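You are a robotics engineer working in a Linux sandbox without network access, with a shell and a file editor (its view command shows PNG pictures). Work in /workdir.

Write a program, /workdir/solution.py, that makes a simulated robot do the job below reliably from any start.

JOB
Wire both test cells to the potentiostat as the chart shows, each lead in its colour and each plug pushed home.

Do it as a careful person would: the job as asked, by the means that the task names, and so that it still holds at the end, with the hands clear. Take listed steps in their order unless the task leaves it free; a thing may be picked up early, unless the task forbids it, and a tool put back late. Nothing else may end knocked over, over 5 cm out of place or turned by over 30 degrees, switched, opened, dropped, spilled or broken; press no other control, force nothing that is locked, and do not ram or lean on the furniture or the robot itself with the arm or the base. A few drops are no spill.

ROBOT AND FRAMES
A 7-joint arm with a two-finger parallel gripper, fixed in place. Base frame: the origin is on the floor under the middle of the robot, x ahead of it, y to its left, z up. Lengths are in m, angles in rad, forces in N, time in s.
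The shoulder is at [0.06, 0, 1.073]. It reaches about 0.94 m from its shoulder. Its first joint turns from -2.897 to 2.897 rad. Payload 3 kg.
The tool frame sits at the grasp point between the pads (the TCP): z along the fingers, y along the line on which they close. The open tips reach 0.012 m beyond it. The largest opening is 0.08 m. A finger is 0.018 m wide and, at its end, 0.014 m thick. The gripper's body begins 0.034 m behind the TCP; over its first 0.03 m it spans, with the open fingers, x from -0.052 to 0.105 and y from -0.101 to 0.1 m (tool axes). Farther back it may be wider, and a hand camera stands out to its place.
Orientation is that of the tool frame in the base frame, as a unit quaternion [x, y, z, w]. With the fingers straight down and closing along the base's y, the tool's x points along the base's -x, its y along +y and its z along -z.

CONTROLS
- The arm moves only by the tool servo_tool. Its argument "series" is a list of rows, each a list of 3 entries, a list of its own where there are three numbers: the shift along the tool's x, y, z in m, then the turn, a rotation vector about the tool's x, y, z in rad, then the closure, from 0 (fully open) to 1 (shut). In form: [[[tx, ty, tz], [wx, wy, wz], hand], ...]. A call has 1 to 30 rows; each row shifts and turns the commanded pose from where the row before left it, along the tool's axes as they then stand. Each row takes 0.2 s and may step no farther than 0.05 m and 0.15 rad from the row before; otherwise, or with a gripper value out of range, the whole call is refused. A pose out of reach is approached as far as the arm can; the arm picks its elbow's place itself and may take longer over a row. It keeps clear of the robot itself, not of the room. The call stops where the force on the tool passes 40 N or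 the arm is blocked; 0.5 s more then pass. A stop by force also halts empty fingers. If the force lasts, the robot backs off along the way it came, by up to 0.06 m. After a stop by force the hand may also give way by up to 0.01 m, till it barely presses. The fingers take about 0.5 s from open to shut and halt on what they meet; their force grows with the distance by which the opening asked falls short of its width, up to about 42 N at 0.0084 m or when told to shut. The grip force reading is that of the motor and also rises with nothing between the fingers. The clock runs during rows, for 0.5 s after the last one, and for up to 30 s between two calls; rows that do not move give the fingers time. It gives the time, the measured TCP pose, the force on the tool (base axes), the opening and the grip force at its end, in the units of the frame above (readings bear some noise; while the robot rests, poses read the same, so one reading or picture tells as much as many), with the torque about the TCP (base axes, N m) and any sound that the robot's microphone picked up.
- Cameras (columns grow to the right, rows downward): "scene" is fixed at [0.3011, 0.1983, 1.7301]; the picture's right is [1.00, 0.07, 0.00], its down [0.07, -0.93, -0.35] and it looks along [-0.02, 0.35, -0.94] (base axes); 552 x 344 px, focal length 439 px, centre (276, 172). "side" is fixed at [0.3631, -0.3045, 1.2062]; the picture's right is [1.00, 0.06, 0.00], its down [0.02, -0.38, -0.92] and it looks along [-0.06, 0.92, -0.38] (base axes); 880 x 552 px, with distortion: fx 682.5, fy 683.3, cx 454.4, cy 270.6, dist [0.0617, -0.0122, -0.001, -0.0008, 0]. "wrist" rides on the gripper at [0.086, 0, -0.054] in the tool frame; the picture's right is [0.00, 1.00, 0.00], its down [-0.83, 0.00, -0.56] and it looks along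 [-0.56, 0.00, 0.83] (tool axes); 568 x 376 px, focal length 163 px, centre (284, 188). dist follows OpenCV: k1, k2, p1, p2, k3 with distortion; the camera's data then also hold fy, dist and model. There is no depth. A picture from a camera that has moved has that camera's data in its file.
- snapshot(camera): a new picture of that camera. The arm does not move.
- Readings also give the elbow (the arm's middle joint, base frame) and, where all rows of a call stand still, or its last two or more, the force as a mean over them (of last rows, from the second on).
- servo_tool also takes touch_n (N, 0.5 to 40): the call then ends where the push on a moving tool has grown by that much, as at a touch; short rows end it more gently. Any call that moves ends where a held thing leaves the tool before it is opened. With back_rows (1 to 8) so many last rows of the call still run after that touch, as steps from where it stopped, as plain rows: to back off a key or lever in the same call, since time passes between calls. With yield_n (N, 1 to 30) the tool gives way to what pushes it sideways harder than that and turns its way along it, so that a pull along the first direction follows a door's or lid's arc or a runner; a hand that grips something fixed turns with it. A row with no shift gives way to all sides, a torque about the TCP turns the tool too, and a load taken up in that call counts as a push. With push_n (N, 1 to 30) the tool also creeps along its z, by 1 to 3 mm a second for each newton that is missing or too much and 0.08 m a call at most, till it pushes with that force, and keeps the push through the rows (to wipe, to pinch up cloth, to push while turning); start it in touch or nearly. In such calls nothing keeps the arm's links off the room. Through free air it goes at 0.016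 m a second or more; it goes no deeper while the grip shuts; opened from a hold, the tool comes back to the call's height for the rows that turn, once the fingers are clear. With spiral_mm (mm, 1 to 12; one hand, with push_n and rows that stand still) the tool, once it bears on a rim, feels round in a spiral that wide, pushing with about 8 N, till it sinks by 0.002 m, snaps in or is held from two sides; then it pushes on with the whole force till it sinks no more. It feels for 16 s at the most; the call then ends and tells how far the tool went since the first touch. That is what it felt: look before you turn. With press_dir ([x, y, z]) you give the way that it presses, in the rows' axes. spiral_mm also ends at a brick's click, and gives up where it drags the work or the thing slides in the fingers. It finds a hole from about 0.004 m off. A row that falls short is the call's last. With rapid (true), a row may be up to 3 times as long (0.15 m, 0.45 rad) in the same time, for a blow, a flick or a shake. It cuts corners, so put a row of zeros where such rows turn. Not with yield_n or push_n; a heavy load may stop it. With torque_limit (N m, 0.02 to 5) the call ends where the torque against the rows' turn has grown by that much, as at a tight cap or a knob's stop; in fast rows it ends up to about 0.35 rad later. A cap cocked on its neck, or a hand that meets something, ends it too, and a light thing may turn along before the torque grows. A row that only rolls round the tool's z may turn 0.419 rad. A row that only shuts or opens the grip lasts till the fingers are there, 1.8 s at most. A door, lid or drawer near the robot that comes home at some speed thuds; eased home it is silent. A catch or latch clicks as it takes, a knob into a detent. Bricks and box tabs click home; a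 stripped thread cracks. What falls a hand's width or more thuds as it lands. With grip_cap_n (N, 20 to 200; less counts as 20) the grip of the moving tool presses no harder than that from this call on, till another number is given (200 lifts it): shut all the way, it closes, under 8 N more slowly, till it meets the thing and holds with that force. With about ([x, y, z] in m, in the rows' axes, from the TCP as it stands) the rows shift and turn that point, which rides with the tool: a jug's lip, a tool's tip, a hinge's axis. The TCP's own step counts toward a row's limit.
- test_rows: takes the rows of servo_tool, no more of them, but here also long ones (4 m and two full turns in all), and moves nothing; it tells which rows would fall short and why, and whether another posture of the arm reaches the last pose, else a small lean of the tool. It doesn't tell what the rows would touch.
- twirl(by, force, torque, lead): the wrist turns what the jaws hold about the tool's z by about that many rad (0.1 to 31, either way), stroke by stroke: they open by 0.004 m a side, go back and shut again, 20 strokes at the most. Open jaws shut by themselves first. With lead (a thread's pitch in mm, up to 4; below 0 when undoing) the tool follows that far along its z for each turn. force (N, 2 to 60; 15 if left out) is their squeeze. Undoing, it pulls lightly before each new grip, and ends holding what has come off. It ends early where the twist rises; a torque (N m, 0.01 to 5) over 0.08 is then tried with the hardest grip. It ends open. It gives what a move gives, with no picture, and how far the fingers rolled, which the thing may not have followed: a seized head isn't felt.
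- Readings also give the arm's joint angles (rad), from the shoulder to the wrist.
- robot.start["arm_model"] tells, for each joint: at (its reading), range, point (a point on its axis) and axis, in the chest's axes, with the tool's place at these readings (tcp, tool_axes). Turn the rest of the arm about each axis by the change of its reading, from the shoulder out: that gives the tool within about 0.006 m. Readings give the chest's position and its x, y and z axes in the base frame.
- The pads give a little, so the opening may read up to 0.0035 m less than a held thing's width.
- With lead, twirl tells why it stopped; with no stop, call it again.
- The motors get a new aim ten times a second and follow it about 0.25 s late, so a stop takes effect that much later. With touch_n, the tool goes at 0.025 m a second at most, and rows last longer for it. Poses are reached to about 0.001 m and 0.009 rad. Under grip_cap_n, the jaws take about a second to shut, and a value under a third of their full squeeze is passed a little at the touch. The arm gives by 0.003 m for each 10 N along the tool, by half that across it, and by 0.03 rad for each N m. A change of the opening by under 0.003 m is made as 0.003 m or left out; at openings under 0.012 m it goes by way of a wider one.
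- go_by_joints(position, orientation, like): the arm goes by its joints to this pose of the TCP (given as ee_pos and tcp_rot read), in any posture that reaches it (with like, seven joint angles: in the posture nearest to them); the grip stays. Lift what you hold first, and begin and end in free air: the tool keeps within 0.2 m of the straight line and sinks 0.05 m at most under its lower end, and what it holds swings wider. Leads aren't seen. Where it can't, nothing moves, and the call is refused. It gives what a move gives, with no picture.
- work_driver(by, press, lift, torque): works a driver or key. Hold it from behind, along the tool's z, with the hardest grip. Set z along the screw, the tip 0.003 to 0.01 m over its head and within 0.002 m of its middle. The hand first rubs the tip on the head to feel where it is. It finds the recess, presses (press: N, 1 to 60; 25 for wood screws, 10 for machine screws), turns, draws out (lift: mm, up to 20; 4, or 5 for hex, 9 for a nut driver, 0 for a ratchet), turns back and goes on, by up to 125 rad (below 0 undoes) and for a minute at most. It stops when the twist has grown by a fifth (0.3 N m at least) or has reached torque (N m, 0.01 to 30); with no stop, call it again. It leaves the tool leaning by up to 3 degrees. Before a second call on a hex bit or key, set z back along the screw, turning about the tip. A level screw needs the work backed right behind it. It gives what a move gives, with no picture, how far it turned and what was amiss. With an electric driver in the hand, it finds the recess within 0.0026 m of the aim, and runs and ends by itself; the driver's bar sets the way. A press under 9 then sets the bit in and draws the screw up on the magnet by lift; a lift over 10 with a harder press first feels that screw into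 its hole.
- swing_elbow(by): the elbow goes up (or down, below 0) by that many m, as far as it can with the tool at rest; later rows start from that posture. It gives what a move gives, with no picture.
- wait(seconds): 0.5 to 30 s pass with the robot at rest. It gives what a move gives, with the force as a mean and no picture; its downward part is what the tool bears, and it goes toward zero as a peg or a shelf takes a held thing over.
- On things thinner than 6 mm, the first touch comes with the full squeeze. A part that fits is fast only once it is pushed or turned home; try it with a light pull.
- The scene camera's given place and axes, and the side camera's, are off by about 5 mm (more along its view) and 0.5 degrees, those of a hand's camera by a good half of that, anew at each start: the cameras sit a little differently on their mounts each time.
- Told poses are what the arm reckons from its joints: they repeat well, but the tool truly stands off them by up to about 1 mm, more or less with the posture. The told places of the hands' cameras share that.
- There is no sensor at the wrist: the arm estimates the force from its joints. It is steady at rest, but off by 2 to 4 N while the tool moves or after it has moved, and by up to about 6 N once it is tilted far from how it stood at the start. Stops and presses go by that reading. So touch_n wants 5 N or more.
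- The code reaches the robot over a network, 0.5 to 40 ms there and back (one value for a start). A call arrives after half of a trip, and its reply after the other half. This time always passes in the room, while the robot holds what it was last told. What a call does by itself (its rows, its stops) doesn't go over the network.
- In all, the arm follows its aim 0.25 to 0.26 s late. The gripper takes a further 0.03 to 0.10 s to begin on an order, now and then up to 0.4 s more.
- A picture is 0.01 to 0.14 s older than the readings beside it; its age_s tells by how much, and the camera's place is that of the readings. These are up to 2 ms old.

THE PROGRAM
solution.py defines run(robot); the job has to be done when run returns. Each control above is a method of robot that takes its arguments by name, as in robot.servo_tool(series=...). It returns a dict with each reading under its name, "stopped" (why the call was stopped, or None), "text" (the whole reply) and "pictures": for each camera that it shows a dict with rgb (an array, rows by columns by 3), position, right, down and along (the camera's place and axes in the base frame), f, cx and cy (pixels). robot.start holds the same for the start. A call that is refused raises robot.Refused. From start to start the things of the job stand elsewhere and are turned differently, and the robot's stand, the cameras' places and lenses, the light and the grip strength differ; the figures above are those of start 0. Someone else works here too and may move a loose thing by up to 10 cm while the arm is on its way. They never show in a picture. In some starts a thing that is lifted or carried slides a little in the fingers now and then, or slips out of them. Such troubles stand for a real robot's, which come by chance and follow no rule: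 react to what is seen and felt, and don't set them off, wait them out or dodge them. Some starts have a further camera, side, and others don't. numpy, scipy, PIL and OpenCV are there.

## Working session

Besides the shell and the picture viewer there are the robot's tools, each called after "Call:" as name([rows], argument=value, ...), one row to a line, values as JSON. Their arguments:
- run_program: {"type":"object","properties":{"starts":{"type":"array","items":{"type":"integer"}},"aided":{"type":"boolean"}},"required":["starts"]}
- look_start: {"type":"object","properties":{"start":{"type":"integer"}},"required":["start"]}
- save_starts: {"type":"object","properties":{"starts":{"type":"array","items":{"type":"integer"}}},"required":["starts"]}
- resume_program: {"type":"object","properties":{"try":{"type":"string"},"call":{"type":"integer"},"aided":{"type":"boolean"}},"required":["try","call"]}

Start 0 reads:
time_s: 0.0
ee_pos: [0.0645, 0.3696, 1.029]
tcp_rot: [0.0, 1.0, 0.001, -0.001]
ft_force: [0.0, 0.0, 0.0]
wrist_torque: [0.0, 0.0, 0.0]
finger_gap: 0.0802
grasp_force: 0.0
joint angles: [1.262, -0.525, 0.293, 2.684, 0.178, 0.969, 1.417]
elbow: [0.0099, -0.078, 1.386]
chest position: [-0.0, 0.0001, 1.073]
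chest axes: [[1.0, -0.0002, 0.0], [0.0002, 1.0, 0.0], [0.0, 0.0, 1.0]]
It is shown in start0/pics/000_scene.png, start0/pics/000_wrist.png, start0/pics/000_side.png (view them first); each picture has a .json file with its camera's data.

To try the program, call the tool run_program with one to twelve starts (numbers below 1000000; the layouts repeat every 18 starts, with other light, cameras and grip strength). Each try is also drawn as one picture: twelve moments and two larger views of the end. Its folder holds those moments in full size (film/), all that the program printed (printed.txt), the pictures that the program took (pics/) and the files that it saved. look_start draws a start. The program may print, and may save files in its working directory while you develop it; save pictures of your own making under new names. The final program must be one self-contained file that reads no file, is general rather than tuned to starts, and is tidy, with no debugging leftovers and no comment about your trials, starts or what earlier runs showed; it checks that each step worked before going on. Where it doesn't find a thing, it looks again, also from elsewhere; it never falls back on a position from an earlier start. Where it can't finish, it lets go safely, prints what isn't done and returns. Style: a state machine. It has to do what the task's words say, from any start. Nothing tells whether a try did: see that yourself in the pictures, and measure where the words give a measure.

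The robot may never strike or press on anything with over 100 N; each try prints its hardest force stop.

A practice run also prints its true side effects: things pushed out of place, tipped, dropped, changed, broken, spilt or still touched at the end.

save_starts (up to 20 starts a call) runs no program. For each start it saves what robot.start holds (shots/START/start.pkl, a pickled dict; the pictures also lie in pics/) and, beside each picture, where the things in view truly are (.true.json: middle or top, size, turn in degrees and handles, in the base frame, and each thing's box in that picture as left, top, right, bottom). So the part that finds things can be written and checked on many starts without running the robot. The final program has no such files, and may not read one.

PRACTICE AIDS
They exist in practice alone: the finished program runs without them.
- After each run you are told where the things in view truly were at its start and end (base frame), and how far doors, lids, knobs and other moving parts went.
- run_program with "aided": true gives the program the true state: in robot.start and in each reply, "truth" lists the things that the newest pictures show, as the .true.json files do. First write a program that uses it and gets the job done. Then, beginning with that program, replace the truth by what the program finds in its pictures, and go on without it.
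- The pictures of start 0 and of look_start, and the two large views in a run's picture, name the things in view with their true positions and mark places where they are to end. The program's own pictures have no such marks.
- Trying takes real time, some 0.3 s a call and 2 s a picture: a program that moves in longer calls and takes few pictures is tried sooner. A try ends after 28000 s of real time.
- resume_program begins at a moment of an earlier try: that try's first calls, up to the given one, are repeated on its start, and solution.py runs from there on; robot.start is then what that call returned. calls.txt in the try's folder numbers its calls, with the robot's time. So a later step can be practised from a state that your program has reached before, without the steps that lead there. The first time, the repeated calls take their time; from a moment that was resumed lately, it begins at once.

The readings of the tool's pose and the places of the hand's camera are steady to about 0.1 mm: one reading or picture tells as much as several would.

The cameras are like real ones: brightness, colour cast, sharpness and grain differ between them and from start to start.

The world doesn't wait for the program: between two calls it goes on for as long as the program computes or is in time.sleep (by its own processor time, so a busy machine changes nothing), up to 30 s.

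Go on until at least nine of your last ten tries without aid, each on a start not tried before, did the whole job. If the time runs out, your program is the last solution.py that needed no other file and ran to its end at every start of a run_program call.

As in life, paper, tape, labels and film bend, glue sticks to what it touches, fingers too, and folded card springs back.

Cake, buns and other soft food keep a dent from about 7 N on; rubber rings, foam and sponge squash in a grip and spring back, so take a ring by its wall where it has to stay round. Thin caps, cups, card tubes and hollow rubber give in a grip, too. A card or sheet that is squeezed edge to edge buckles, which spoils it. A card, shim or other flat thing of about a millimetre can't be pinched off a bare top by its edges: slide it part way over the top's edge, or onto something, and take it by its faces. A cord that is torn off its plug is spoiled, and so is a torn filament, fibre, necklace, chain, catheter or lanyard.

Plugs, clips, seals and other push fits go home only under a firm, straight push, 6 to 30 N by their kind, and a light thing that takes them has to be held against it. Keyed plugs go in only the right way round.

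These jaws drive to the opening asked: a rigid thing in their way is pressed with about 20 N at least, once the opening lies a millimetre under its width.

```bash
cd /workdir; ls -laR . | head -50; cat start0/pics/*.json
```

```text
.:
total 16
drwxr-xr-x  4 agent agent 4096 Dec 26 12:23 .
drwxr-xr-x 22 root  root  4096 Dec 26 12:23 ..
drwxr-xr-x  2 agent agent 4096 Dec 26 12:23 pics
drwxr-xr-x  3 agent agent 4096 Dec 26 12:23 start0

./pics:
total 8
drwxr-xr-x 2 agent agent 4096 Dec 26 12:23 .
drwxr-xr-x 4 agent agent 4096 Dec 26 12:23 ..

./start0:
total 12
drwxr-xr-x 3 agent agent 4096 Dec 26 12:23 .
drwxr-xr-x 4 agent agent 4096 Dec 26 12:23 ..
drwxr-xr-x 2 agent agent 4096 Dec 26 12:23 pics

./start0/pics:
total 1376
drwxr-xr-x 2 agent agent   4096 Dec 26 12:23 .
drwxr-xr-x 3 agent agent   4096 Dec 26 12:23 ..
-rw-r--r-- 1 agent agent    196 Jan  1  1970 000_scene.json
-rw-r--r-- 1 agent agent 343588 Jan  1  1970 000_scene.png
-rw-r--r-- 1 agent agent    276 Jan  1  1970 000_side.json
-rw-r--r-- 1 agent agent 702863 Jan  1  1970 000_side.png
-rw-r--r-- 1 agent agent    194 Jan  1  1970 000_wrist.json
-rw-r--r-- 1 agent agent 336942 Jan  1  1970 000_wrist.png
{"position": [0.3011, 0.1983, 1.7301], "right": [0.9975, 0.0701, 0.0], "down": [0.0656, -0.9347, -0.3494], "along": [-0.0245, 0.3485, -0.937], "f": 438.8, "cx": 276.0, "cy": 172.0, "age_s": 0.113}{"position": [0.3631, -0.3045, 1.2062], "right": [0.9979, 0.0643, 0.0], "down": [0.0244, -0.3793, -0.9249], "along": [-0.0595, 0.923, -0.3801], "f": 682.5, "cx": 454.4, "cy": 270.6, "fy": 683.3, "dist": [0.0617, -0.0122, -0.001, -0.0008, 0], "model": "radial", "age_s": 0.131}{"position": [-0.0208, 0.37, 1.0834], "right": [-0.0002, 1.0, 0.0029], "down": [0.8279, -0.0015, 0.5609], "along": [0.5609, 0.0025, -0.8279], "f":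 162.9, "cx": 284.0, "cy": 188.0, "age_s": 0.12}
```

View /workdir/start0/pics/000_scene.png

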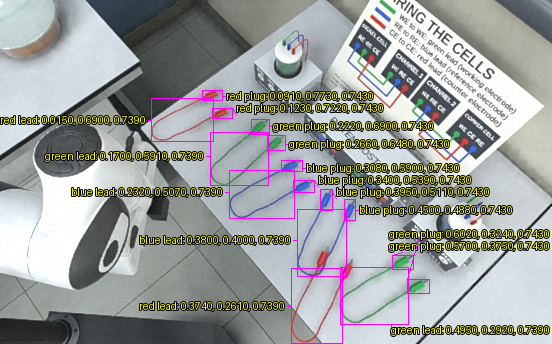

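View /workdir/start0/pics/000_wrist.png

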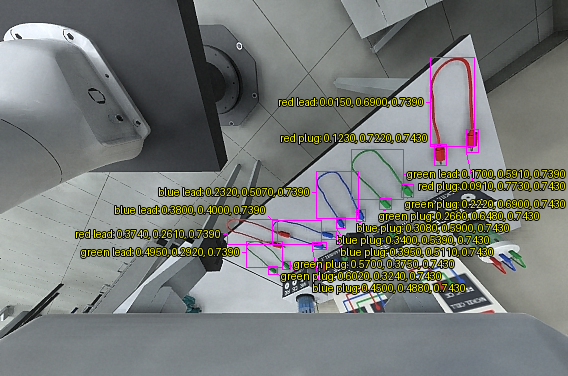

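View /workdir/start0/pics/000_side.png

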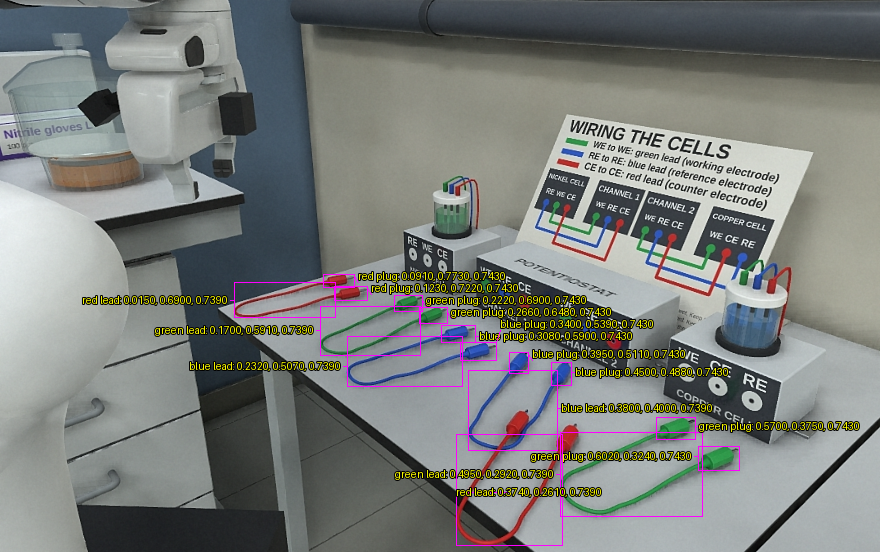

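Call:
save_starts(starts=[0,1,2,3,4,5,6,7,8,9,10,11,12,13,14,15,16,17])

```text
shots/0: start.pkl, pics/000_scene.true.json, pics/000_wrist.true.json, pics/000_side.true.json
shots/1: start.pkl, pics/000_scene.true.json, pics/000_wrist.true.json, pics/000_side.true.json
shots/2: start.pkl, pics/000_scene.true.json, pics/000_wrist.true.json, pics/000_side.true.json
shots/3: start.pkl, pics/000_scene.true.json, pics/000_wrist.true.json, pics/000_side.true.json
shots/4: start.pkl, pics/000_scene.true.json, pics/000_wrist.true.json, pics/000_side.true.json
shots/5: start.pkl, pics/000_scene.true.json, pics/000_wrist.true.json, pics/000_side.true.json
shots/6: start.pkl, pics/000_scene.true.json, pics/000_wrist.true.json, pics/000_side.true.json
shots/7: start.pkl, pics/000_scene.true.json, pics/000_wrist.true.json, pics/000_side.true.json
shots/8: start.pkl, pics/000_scene.true.json, pics/000_wrist.true.json, pics/000_side.true.json
shots/9: start.pkl, pics/000_scene.true.json, pics/000_wrist.true.json, pics/000_side.true.json
shots/10: start.pkl, pics/000_scene.true.json, pics/000_wrist.true.json, pics/000_side.true.json
shots/11: start.pkl, pics/000_scene.true.json, pics/000_wrist.true.json, pics/000_side.true.json
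shots/12: start.pkl, pics/000_scene.true.json, pics/000_wrist.true.json, pics/000_side.true.json
shots/13: start.pkl, pics/000_scene.true.json, pics/000_wrist.true.json, pics/000_side.true.json
shots/14: start.pkl, pics/000_scene.true.json, pics/000_wrist.true.json, pics/000_side.true.json
shots/15: start.pkl, pics/000_scene.true.json, pics/000_wrist.true.json, pics/000_side.true.json
shots/16: start.pkl, pics/000_scene.true.json, pics/000_wrist.true.json, pics/000_side.true.json
shots/17: start.pkl, pics/000_scene.true.json, pics/000_wrist.true.json, pics/000_side.true.json
```

```bash
cd /workdir; ls -R shots | head -40; nproc; free -g; python3 -c "import cv2,scipy,numpy,PIL;print(cv2.__version__,scipy.__version__,numpy.__version__,PIL.__version__)"; python3 --version; pip list 2>/dev/null | head -50; fc-list | head
```

```text
shots:
0
1
10
11
12
13
14
15
16
17
2
3
4
5
6
7
8
9

shots/0:
pics
start.pkl

shots/0/pics:
000_scene.json
000_scene.png
000_scene.true.json
000_side.json
000_side.png
000_side.true.json
000_wrist.json
000_wrist.png
000_wrist.true.json

shots/1:
pics
start.pkl

shots/1/pics:
2
               total        used        free      shared  buff/cache   available
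Mem:               3           0           3           0           0           3
Swap:              0           0           0
4.12.0 1.16.1 2.3.5 12.3.0
Python 3.13.15bash: fc-list: command not found
```

```bash
cd /workdir; mkdir -p dev; cat > dev/montage.py <<'E'
import cv2,numpy as np,sys,pickle
def mont(ims,cols,w=None):
    if w: ims=[cv2.resize(i,(w,int(i.shape[0]*w/i.shape[1])),interpolation=cv2.INTER_AREA if w<i.shape[1] else cv2.INTER_CUBIC) for i in ims]
    H=max(i.shape[0] for i in ims);W=max(i.shape[1] for i in ims)
    rows=(len(ims)+cols-1)//cols
    o=np.zeros((rows*H,cols*W,3),np.uint8)
    for k,i in enumerate(ims): o[k//cols*H:k//cols*H+i.shape[0],k%cols*W:k%cols*W+i.shape[1]]=i
    return o
if __name__=='__main__':
    for cam in ['scene','side','wrist']:
      for part in range(2):
        ims=[]
        for i in range(part*9,part*9+9):
            s=pickle.load(open(f'shots/{i}/start.pkl','rb'))
            im=s['pictures'][cam]['rgb'][:,:,::-1].copy()
            cv2.putText(im,str(i),(5,25),0,0.9,(0,255,255),2)
            ims.append(im)
        cv2.imwrite(f'dev/m_{cam}{part}.png',mont(ims,3,640 if cam=='side' else None))
E
python3 dev/montage.py
```

```text
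(no output)
```

View /workdir/dev/m_side0.png

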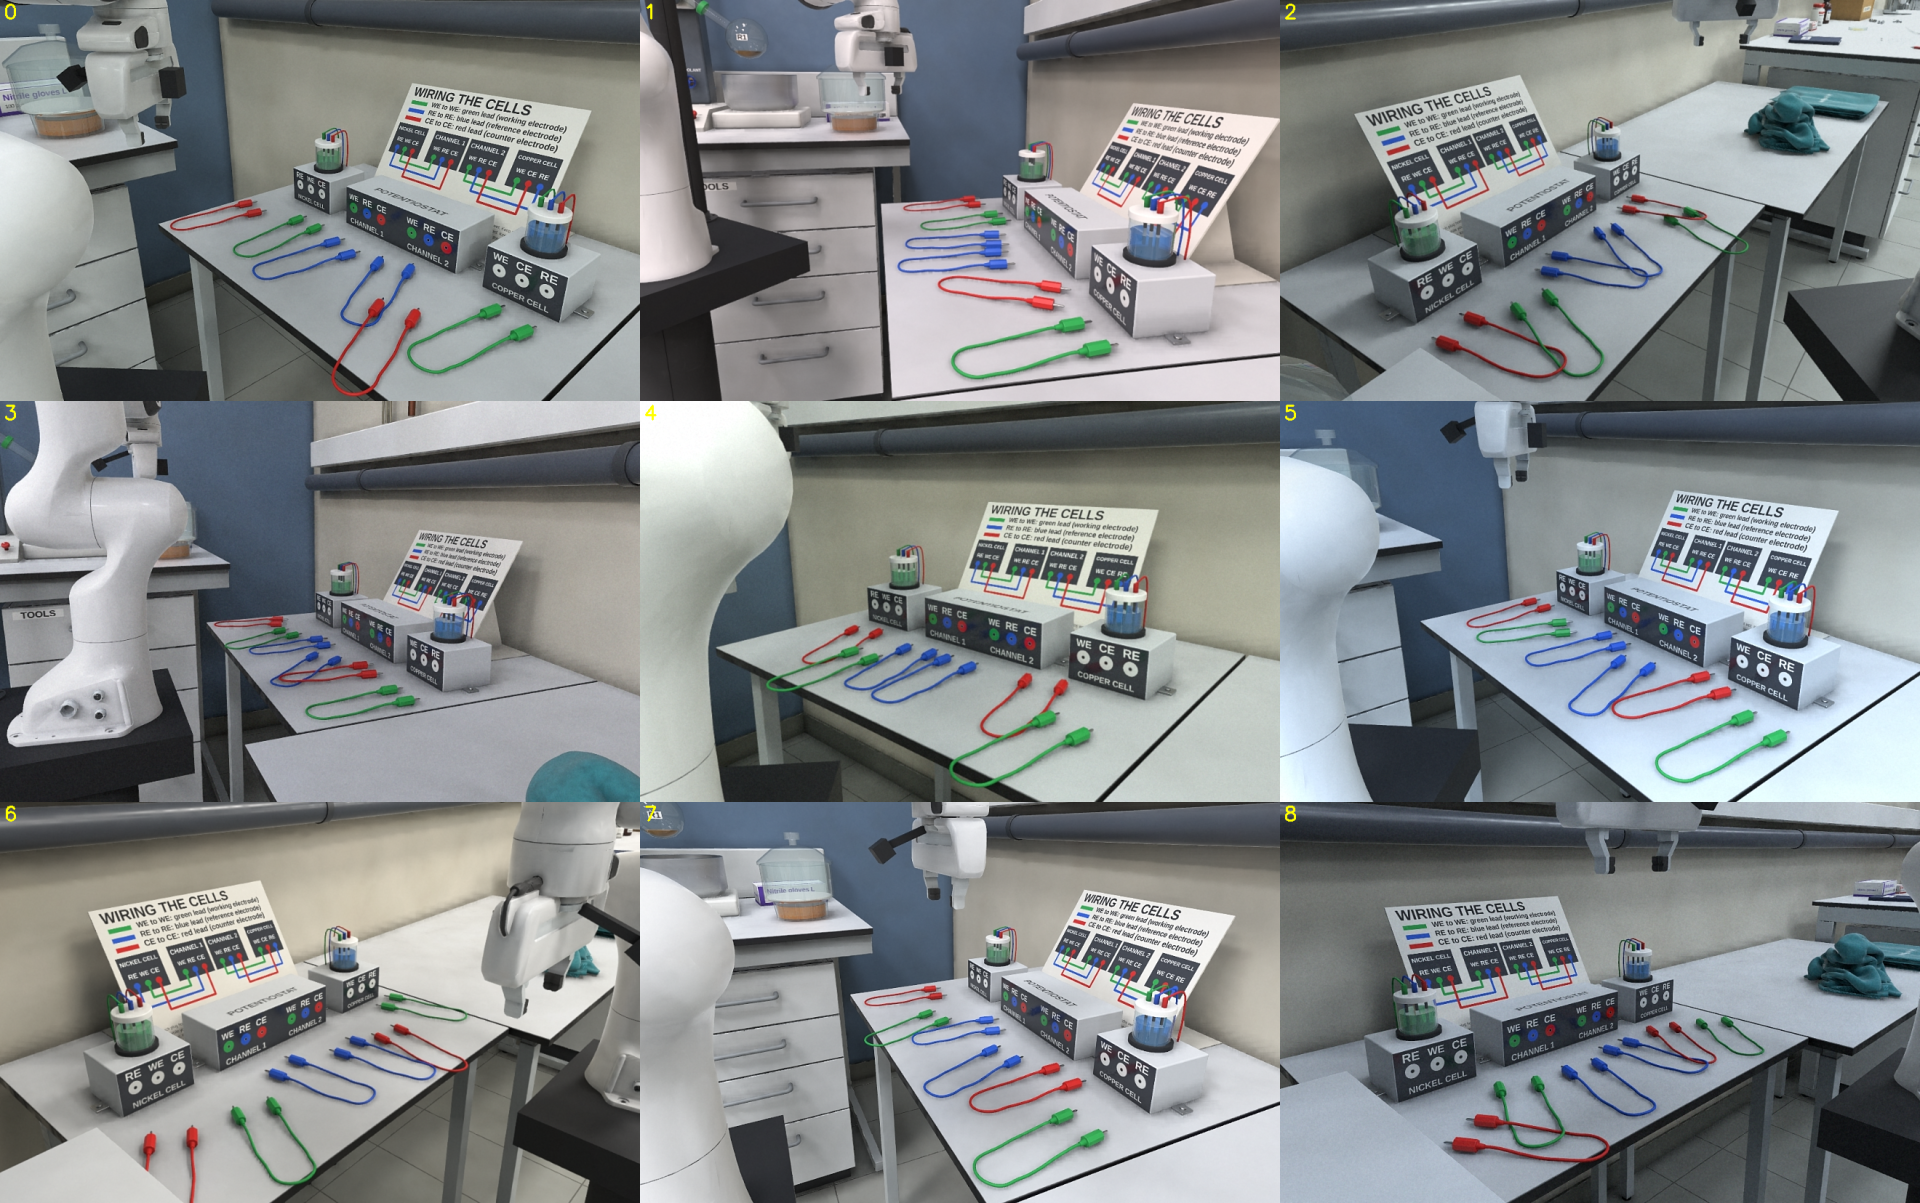

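View /workdir/dev/m_side1.png

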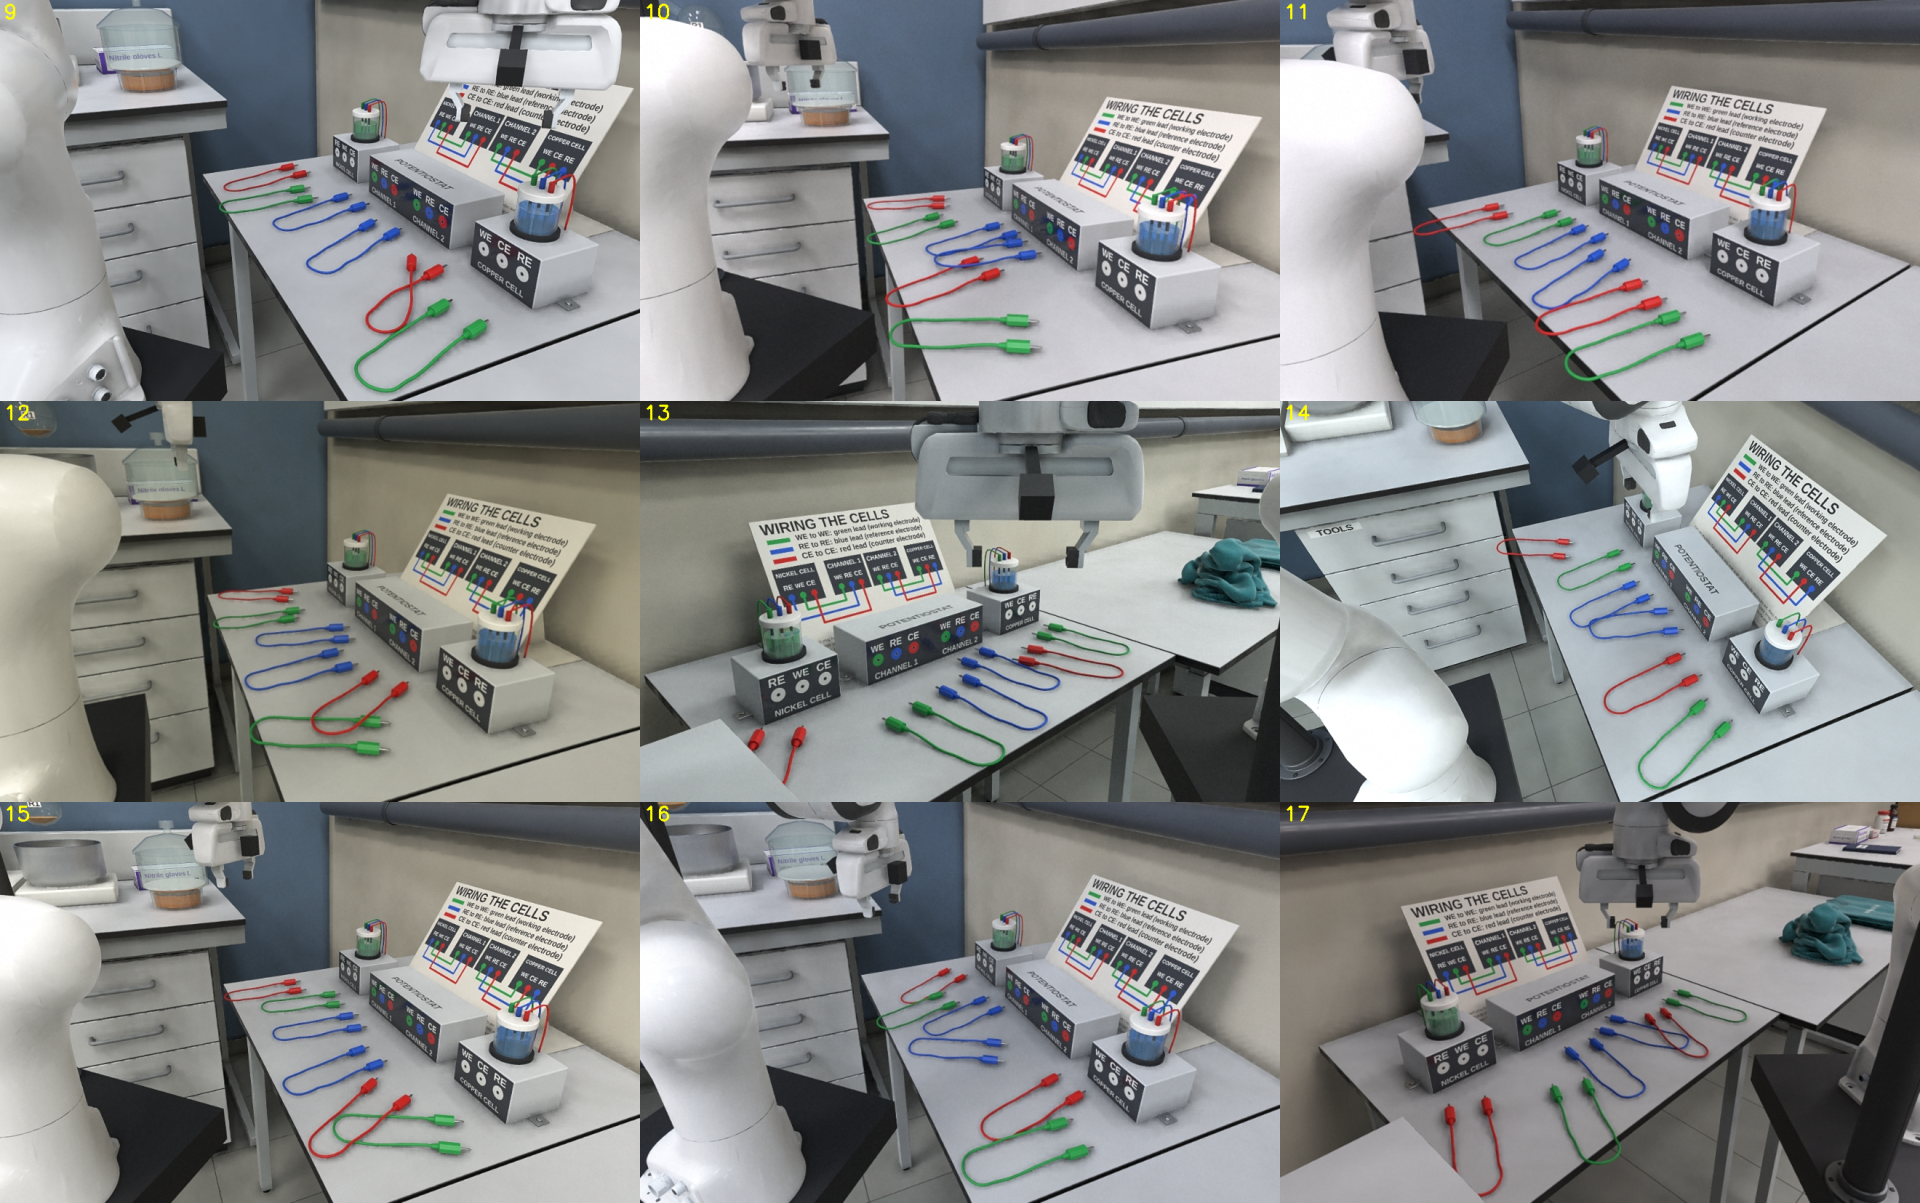

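View /workdir/dev/m_scene0.png

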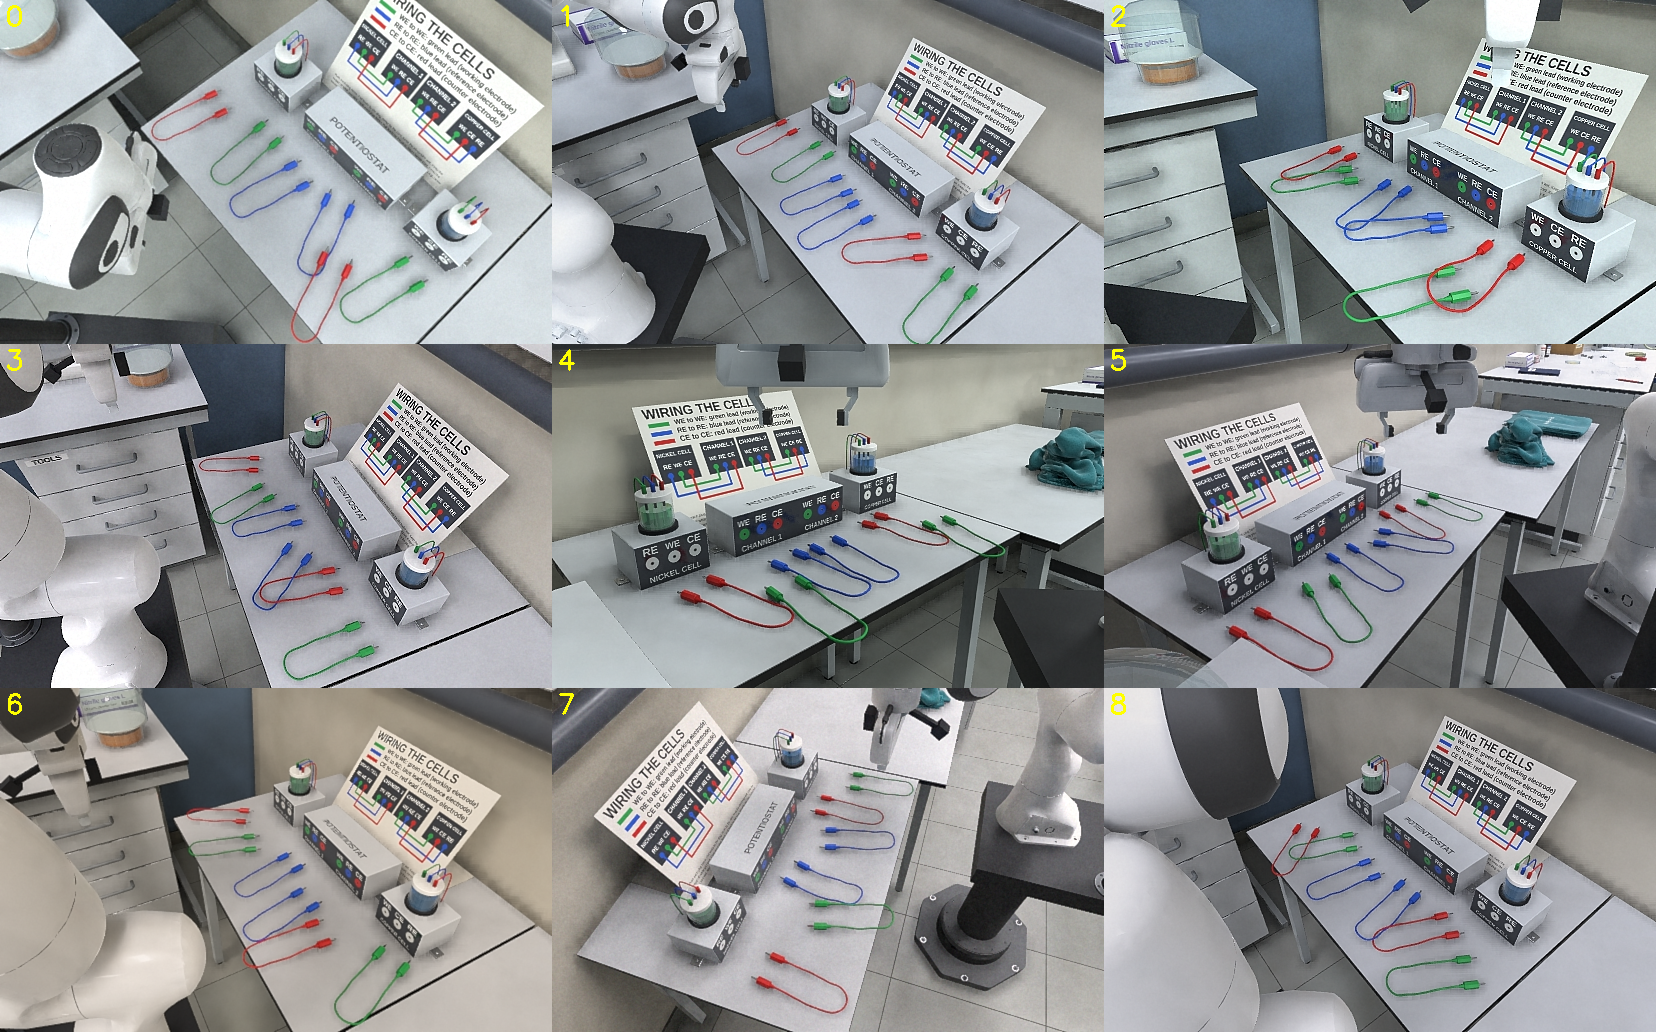

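View /workdir/dev/m_wrist0.png

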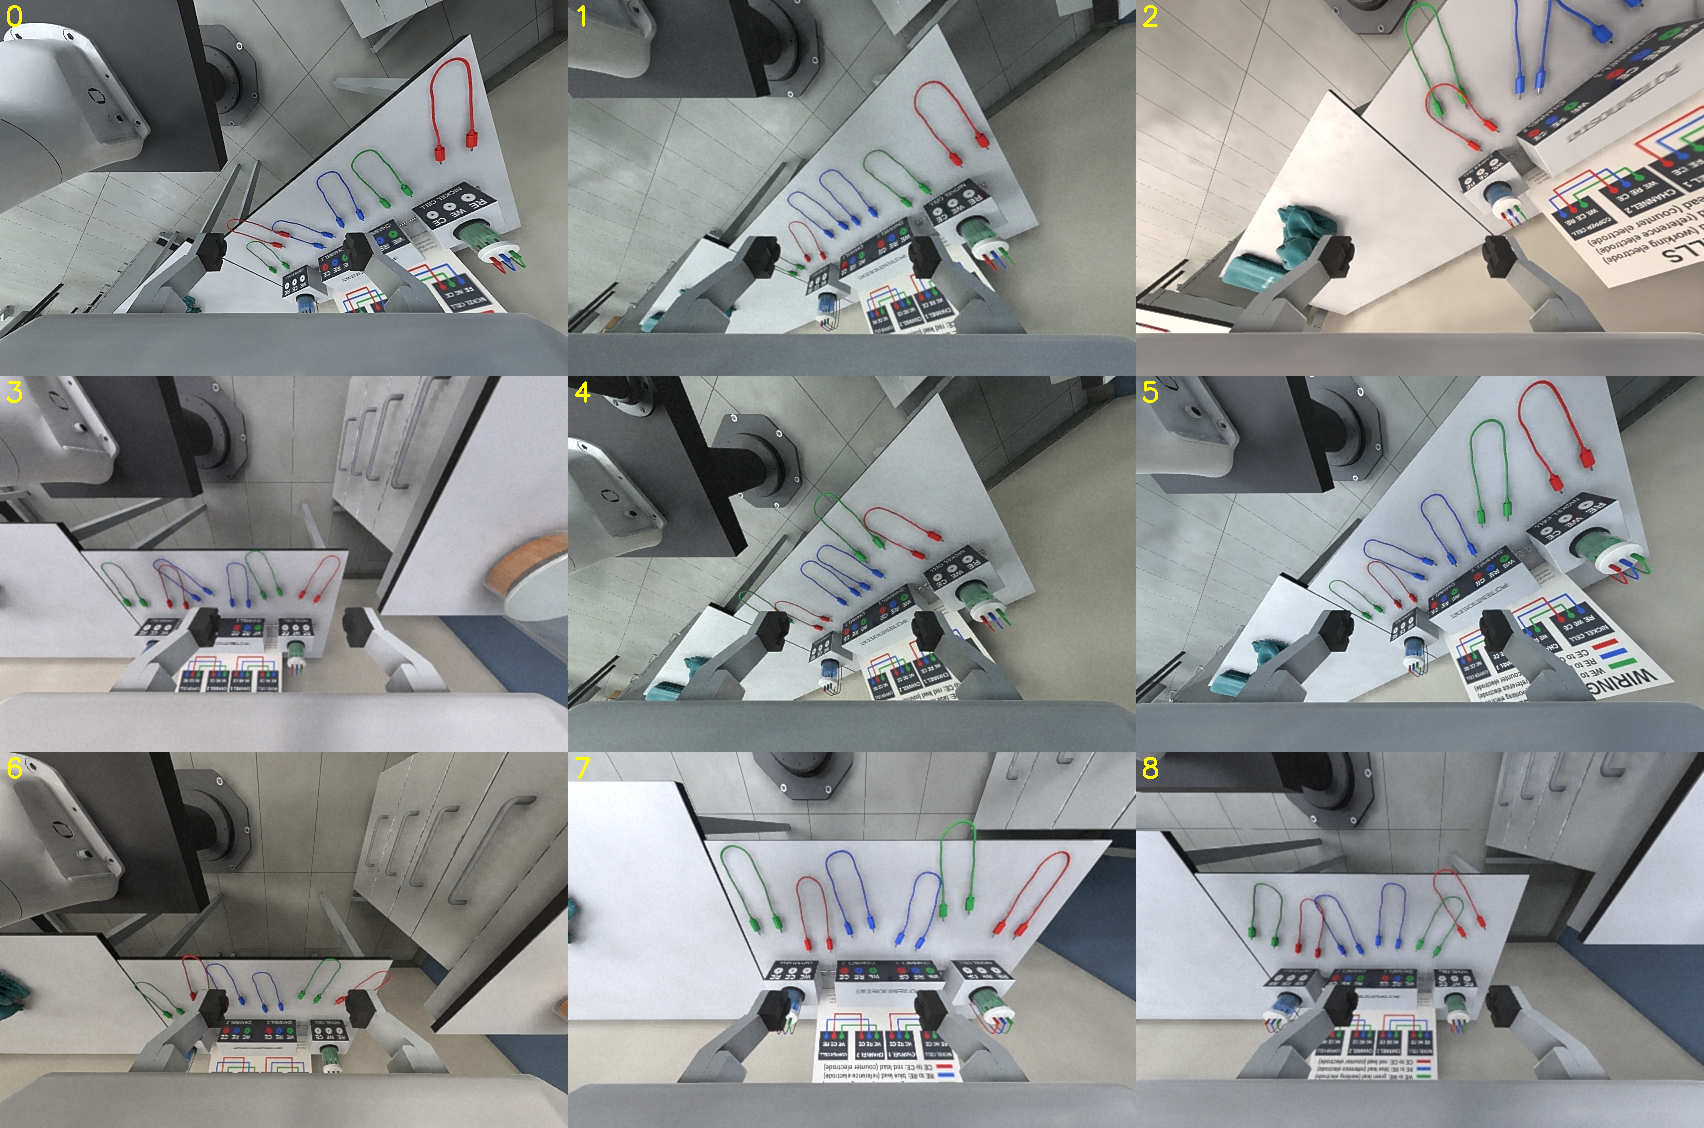

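```bash
cd /workdir; python3 -c "
import cv2,pickle
s=pickle.load(open('shots/0/start.pkl','rb'))
im=s['pictures']['side']['rgb'][:,:,::-1]
cv2.imwrite('dev/a.png',cv2.resize(im[100:552,380:880],None,fx=3,fy=3,interpolation=cv2.INTER_CUBIC))
s=pickle.load(open('shots/13/start.pkl','rb'))
im=s['pictures']['side']['rgb'][:,:,::-1]
cv2.imwrite('dev/b.png',cv2.resize(im[130:520,100:720],None,fx=2.7,fy=2.7,interpolation=cv2.INTER_CUBIC))
"
python3 - <<'E'
import json,numpy as np
for i in range(18):
    seen={}
    for c in ['scene','side','wrist']:
        t=json.load(open(f'/workdir/shots/{i}/pics/000_{c}.true.json'))
        for th in t['things']:
            seen[(th['name'],tuple(th['centre']))]=th
    print(i,[ (k[0][0],k[1],v.get('yaw'),v.get('tilt')) for k,v in seen.items() if 'plug' in k[0]], set(k[0] for k in seen if 'plug' not in k[0] and 'lead' not in k[0]))
E
```

```text
0 [('g', (0.222, 0.69, 0.743), -44.0, 90), ('g', (0.266, 0.648, 0.743), -44.0, 90), ('b', (0.308, 0.59, 0.743), -58.0, 90), ('b', (0.34, 0.539, 0.743), -58.0, 90), ('r', (0.091, 0.773, 0.743), -58.0, 90), ('r', (0.123, 0.722, 0.743), -58.0, 90), ('g', (0.57, 0.375, 0.743), -58.0, 90), ('g', (0.602, 0.324, 0.743), -58.0, 90), ('b', (0.395, 0.511, 0.743), -23.0, 90), ('b', (0.45, 0.488, 0.743), -23.0, 90)] set()
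1 [('g', (0.371, 0.584, 0.743), -41.0, 90), ('g', (0.416, 0.545, 0.743), -41.0, 90), ('b', (0.452, 0.455, 0.743), -55.0, 90), ('b', (0.487, 0.406, 0.743), -55.0, 90), ('r', (0.245, 0.675, 0.743), -42.0, 90), ('r', (0.29, 0.635, 0.743), -42.0, 90), ('g', (0.735, 0.197, 0.743), -38.0, 90), ('g', (0.783, 0.161, 0.743), -38.0, 90), ('b', (0.507, 0.369, 0.743), -50.0, 90), ('b', (0.546, 0.323, 0.743), -50.0, 90)] set()
2 [('g', (0.191, 0.673, 0.743), -66.0, 89), ('g', (0.218, 0.62, 0.743), -66.0, 90), ('b', (0.293, 0.617, 0.743), -25.0, 90), ('b', (0.342, 0.595, 0.743), -26.0, 90), ('r', (0.135, 0.777, 0.743), -35.0, 90), ('r', (0.184, 0.742, 0.743), -36.0, 90), ('g', (0.447, 0.342, 0.743), -63.0, 90), ('g', (0.474, 0.289, 0.743), -63.0, 90), ('b', (0.416, 0.505, 0.743), -75.0, 90), ('b', (0.426, 0.465, 0.743), -70.0, 90)] set()
3 [('g', (0.475, 0.421, 0.743), -74.0, 90), ('g', (0.492, 0.364, 0.743), -74.0, 90), ('b', (0.536, 0.304, 0.743), -94.0, 90), ('b', (0.532, 0.244, 0.743), -94.0, 90), ('r', (0.512, 0.554, 0.743), -112.0, 90), ('r', (0.49, 0.498, 0.743), -112.0, 90), ('g', (0.531, -0.084, 0.743), -90.0, 90), ('g', (0.531, -0.144, 0.743), -90.0, 90), ('b', (0.473, 0.172, 0.743), -53.0, 90), ('b', (0.507, 0.122, 0.743), -56.0, 90)] set()
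4 [('g', (0.12, 0.596, 0.743), -47.0, 90), ('g', (0.161, 0.553, 0.743), -47.0, 90), ('b', (0.22, 0.605, 0.743), -35.0, 90), ('b', (0.269, 0.57, 0.743), -35.0, 90), ('r', (0.103, 0.735, 0.743), -27.0, 90), ('r', (0.156, 0.708, 0.743), -27.0, 90), ('g', (0.429, 0.299, 0.743), -57.0, 90), ('g', (0.462, 0.249, 0.743), -57.0, 90), ('b', (0.294, 0.54, 0.743), -45.0, 90), ('b', (0.336, 0.497, 0.743), -45.0, 90)] set()
5 [('g', (0.201, 0.635, 0.743), -72.0, 90), ('g', (0.22, 0.578, 0.743), -72.0, 90), ('b', (0.306, 0.572, 0.743), -57.0, 90), ('b', (0.339, 0.521, 0.743), -57.0, 90), ('r', (0.103, 0.766, 0.743), -43.0, 90), ('r', (0.146, 0.725, 0.743), -43.0, 90), ('g', (0.544, 0.286, 0.743), -53.0, 90), ('g', (0.581, 0.238, 0.743), -53.0, 90), ('b', (0.345, 0.456, 0.743), -25.0, 90), ('b', (0.399, 0.43, 0.743), -28.0, 90)] set()
6 [('g', (0.487, 0.527, 0.743), -111.0, 90), ('g', (0.466, 0.47, 0.743), -111.0, 90), ('b', (0.533, 0.402, 0.743), -79.0, 90), ('b', (0.544, 0.343, 0.743), -79.0, 90), ('r', (0.529, 0.656, 0.743), -124.0, 90), ('r', (0.495, 0.606, 0.743), -124.0, 90), ('g', (0.566, 0.028, 0.743), -71.0, 90), ('g', (0.585, -0.029, 0.743), -71.0, 90), ('b', (0.498, 0.265, 0.743), -80.0, 90), ('b', (0.508, 0.206, 0.743), -80.0, 90)] set()
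7 [('g', (0.497, 0.496, 0.743), -73.0, 90), ('g', (0.514, 0.438, 0.743), -73.0, 90), ('b', (0.61, 0.403, 0.743), -104.0, 90), ('b', (0.595, 0.345, 0.743), -104.0, 90), ('r', (0.569, 0.658, 0.743), -96.0, 90), ('r', (0.563, 0.598, 0.743), -96.0, 90), ('g', (0.546, 0.028, 0.743), -83.0, 90), ('g', (0.553, -0.032, 0.743), -83.0, 90), ('b', (0.547, 0.266, 0.743), -73.0, 90), ('b', (0.564, 0.209, 0.743), -73.0, 90)] set()
8 [('g', (0.545, 0.52, 0.743), -114.0, 90), ('g', (0.52, 0.465, 0.743), -114.0, 90), ('b', (0.518, 0.4, 0.743), -102.0, 90), ('b', (0.506, 0.341, 0.743), -102.0, 90), ('r', (0.44, 0.639, 0.743), -56.0, 90), ('r', (0.474, 0.589, 0.743), -56.0, 90), ('g', (0.51, 0.028, 0.743), -122.0, 90), ('g', (0.479, -0.023, 0.743), -122.0, 90), ('b', (0.538, 0.28, 0.743), -78.0, 90), ('b', (0.542, 0.224, 0.743), -76.0, 90)] set()
9 [('g', (0.679, -0.007, 0.743), -141.0, 90), ('g', (0.632, -0.045, 0.743), -141.0, 90), ('b', (0.668, -0.112, 0.743), -125.0, 90), ('b', (0.634, -0.161, 0.743), -125.0, 90), ('r', (0.801, 0.073, 0.743), -126.0, 90), ('r', (0.765, 0.025, 0.743), -126.0, 90), ('g', (0.347, -0.368, 0.743), -120.0, 90), ('g', (0.316, -0.42, 0.743), -120.0, 90), ('b', (0.561, -0.201, 0.743), -113.0, 90), ('b', (0.541, -0.253, 0.743), -114.0, 90)] set()
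10 [('g', (0.028, 0.611, 0.743), -26.0, 90), ('g', (0.082, 0.584, 0.743), -26.0, 90), ('b', (0.179, 0.615, 0.743), -31.0, 90), ('b', (0.23, 0.584, 0.743), -31.0, 90), ('r', (-0.028, 0.739, 0.743), -61.0, 90), ('r', (0.001, 0.686, 0.743), -61.0, 90), ('g', (0.36, 0.289, 0.743), -69.0, 90), ('g', (0.381, 0.234, 0.743), -69.0, 90), ('b', (0.255, 0.548, 0.743), -45.0, 90), ('b', (0.297, 0.506, 0.743), -45.0, 90)] set()
11 [('g', (0.118, 0.626, 0.743), -42.0, 90), ('g', (0.163, 0.586, 0.743), -42.0, 90), ('b', (0.2, 0.551, 0.743), -36.0, 90), ('b', (0.249, 0.516, 0.743), -36.0, 90), ('r', (-0.029, 0.646, 0.743), -50.0, 90), ('r', (0.009, 0.6, 0.743), -50.0, 90), ('g', (0.402, 0.262, 0.743), -56.0, 90), ('g', (0.435, 0.213, 0.743), -56.0, 90), ('b', (0.257, 0.441, 0.743), -30.0, 90), ('b', (0.309, 0.411, 0.743), -30.0, 90)] set()
12 [('g', (0.494, 0.473, 0.743), -97.0, 90), ('g', (0.468, 0.428, 0.743), -93.0, 90), ('b', (0.556, 0.345, 0.743), -104.0, 90), ('b', (0.543, 0.286, 0.743), -104.0, 90), ('r', (0.519, 0.61, 0.743), -118.0, 90), ('r', (0.492, 0.556, 0.743), -118.0, 90), ('g', (0.477, 0.01, 0.743), -119.0, 90), ('g', (0.448, -0.042, 0.743), -119.0, 90), ('b', (0.499, 0.237, 0.743), -86.0, 90), ('b', (0.503, 0.177, 0.743), -86.0, 90)] set()
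13 [('g', (0.054, 0.626, 0.743), -36.0, 90), ('g', (0.103, 0.591, 0.743), -36.0, 90), ('b', (0.158, 0.552, 0.743), -40.0, 90), ('b', (0.204, 0.514, 0.743), -40.0, 90), ('r', (0.011, 0.821, 0.743), -83.0, 90), ('r', (0.018, 0.762, 0.743), -83.0, 90), ('g', (0.417, 0.361, 0.743), -31.0, 90), ('g', (0.468, 0.33, 0.743), -31.0, 90), ('b', (0.277, 0.519, 0.743), -35.0, 90), ('b', (0.327, 0.485, 0.743), -35.0, 90)] set()
14 [('g', (0.544, 0.468, 0.743), -83.0, 90), ('g', (0.551, 0.408, 0.743), -83.0, 90), ('b', (0.535, 0.343, 0.743), -84.0, 90), ('b', (0.547, 0.289, 0.743), -83.0, 90), ('r', (0.436, 0.561, 0.743), -119.0, 90), ('r', (0.407, 0.509, 0.743), -119.0, 90), ('g', (0.523, -0.011, 0.743), -71.0, 90), ('g', (0.543, -0.068, 0.743), -71.0, 90), ('b', (0.568, 0.237, 0.743), -108.0, 90), ('b', (0.563, 0.175, 0.743), -105.0, 90)] set()
15 [('g', (0.154, 0.7, 0.743), -58.0, 90), ('g', (0.185, 0.649, 0.743), -58.0, 90), ('b', (0.237, 0.604, 0.743), -53.0, 90), ('b', (0.273, 0.556, 0.743), -53.0, 90), ('r', (0.023, 0.734, 0.743), -50.0, 90), ('r', (0.062, 0.688, 0.743), -50.0, 90), ('g', (0.507, 0.325, 0.743), -75.0, 90), ('g', (0.524, 0.267, 0.743), -75.0, 90), ('b', (0.31, 0.47, 0.743), -36.0, 90), ('b', (0.358, 0.434, 0.743), -36.0, 90)] set()
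16 [('g', (0.067, 0.592, 0.743), -33.0, 90), ('g', (0.118, 0.559, 0.743), -33.0, 90), ('b', (0.178, 0.609, 0.743), -32.0, 90), ('b', (0.229, 0.578, 0.743), -32.0, 90), ('r', (0.028, 0.723, 0.743), -19.0, 90), ('r', (0.085, 0.704, 0.743), -19.0, 90), ('g', (0.442, 0.269, 0.743), -48.0, 90), ('g', (0.482, 0.222, 0.743), -48.0, 90), ('b', (0.271, 0.449, 0.743), -78.0, 90), ('b', (0.283, 0.39, 0.743), -78.0, 90)] set()
17 [('g', (0.045, 0.609, 0.743), -71.0, 90), ('g', (0.064, 0.552, 0.743), -71.0, 90), ('b', (0.173, 0.588, 0.743), -56.0, 90), ('b', (0.207, 0.539, 0.743), -56.0, 90), ('r', (-0.006, 0.781, 0.743), -70.0, 90), ('r', (0.015, 0.724, 0.743), -70.0, 90), ('g', (0.396, 0.352, 0.743), -36.0, 90), ('g', (0.445, 0.317, 0.743), -36.0, 90), ('b', (0.257, 0.517, 0.743), -27.0, 90), ('b', (0.312, 0.493, 0.743), -24.0, 90)] set()
```

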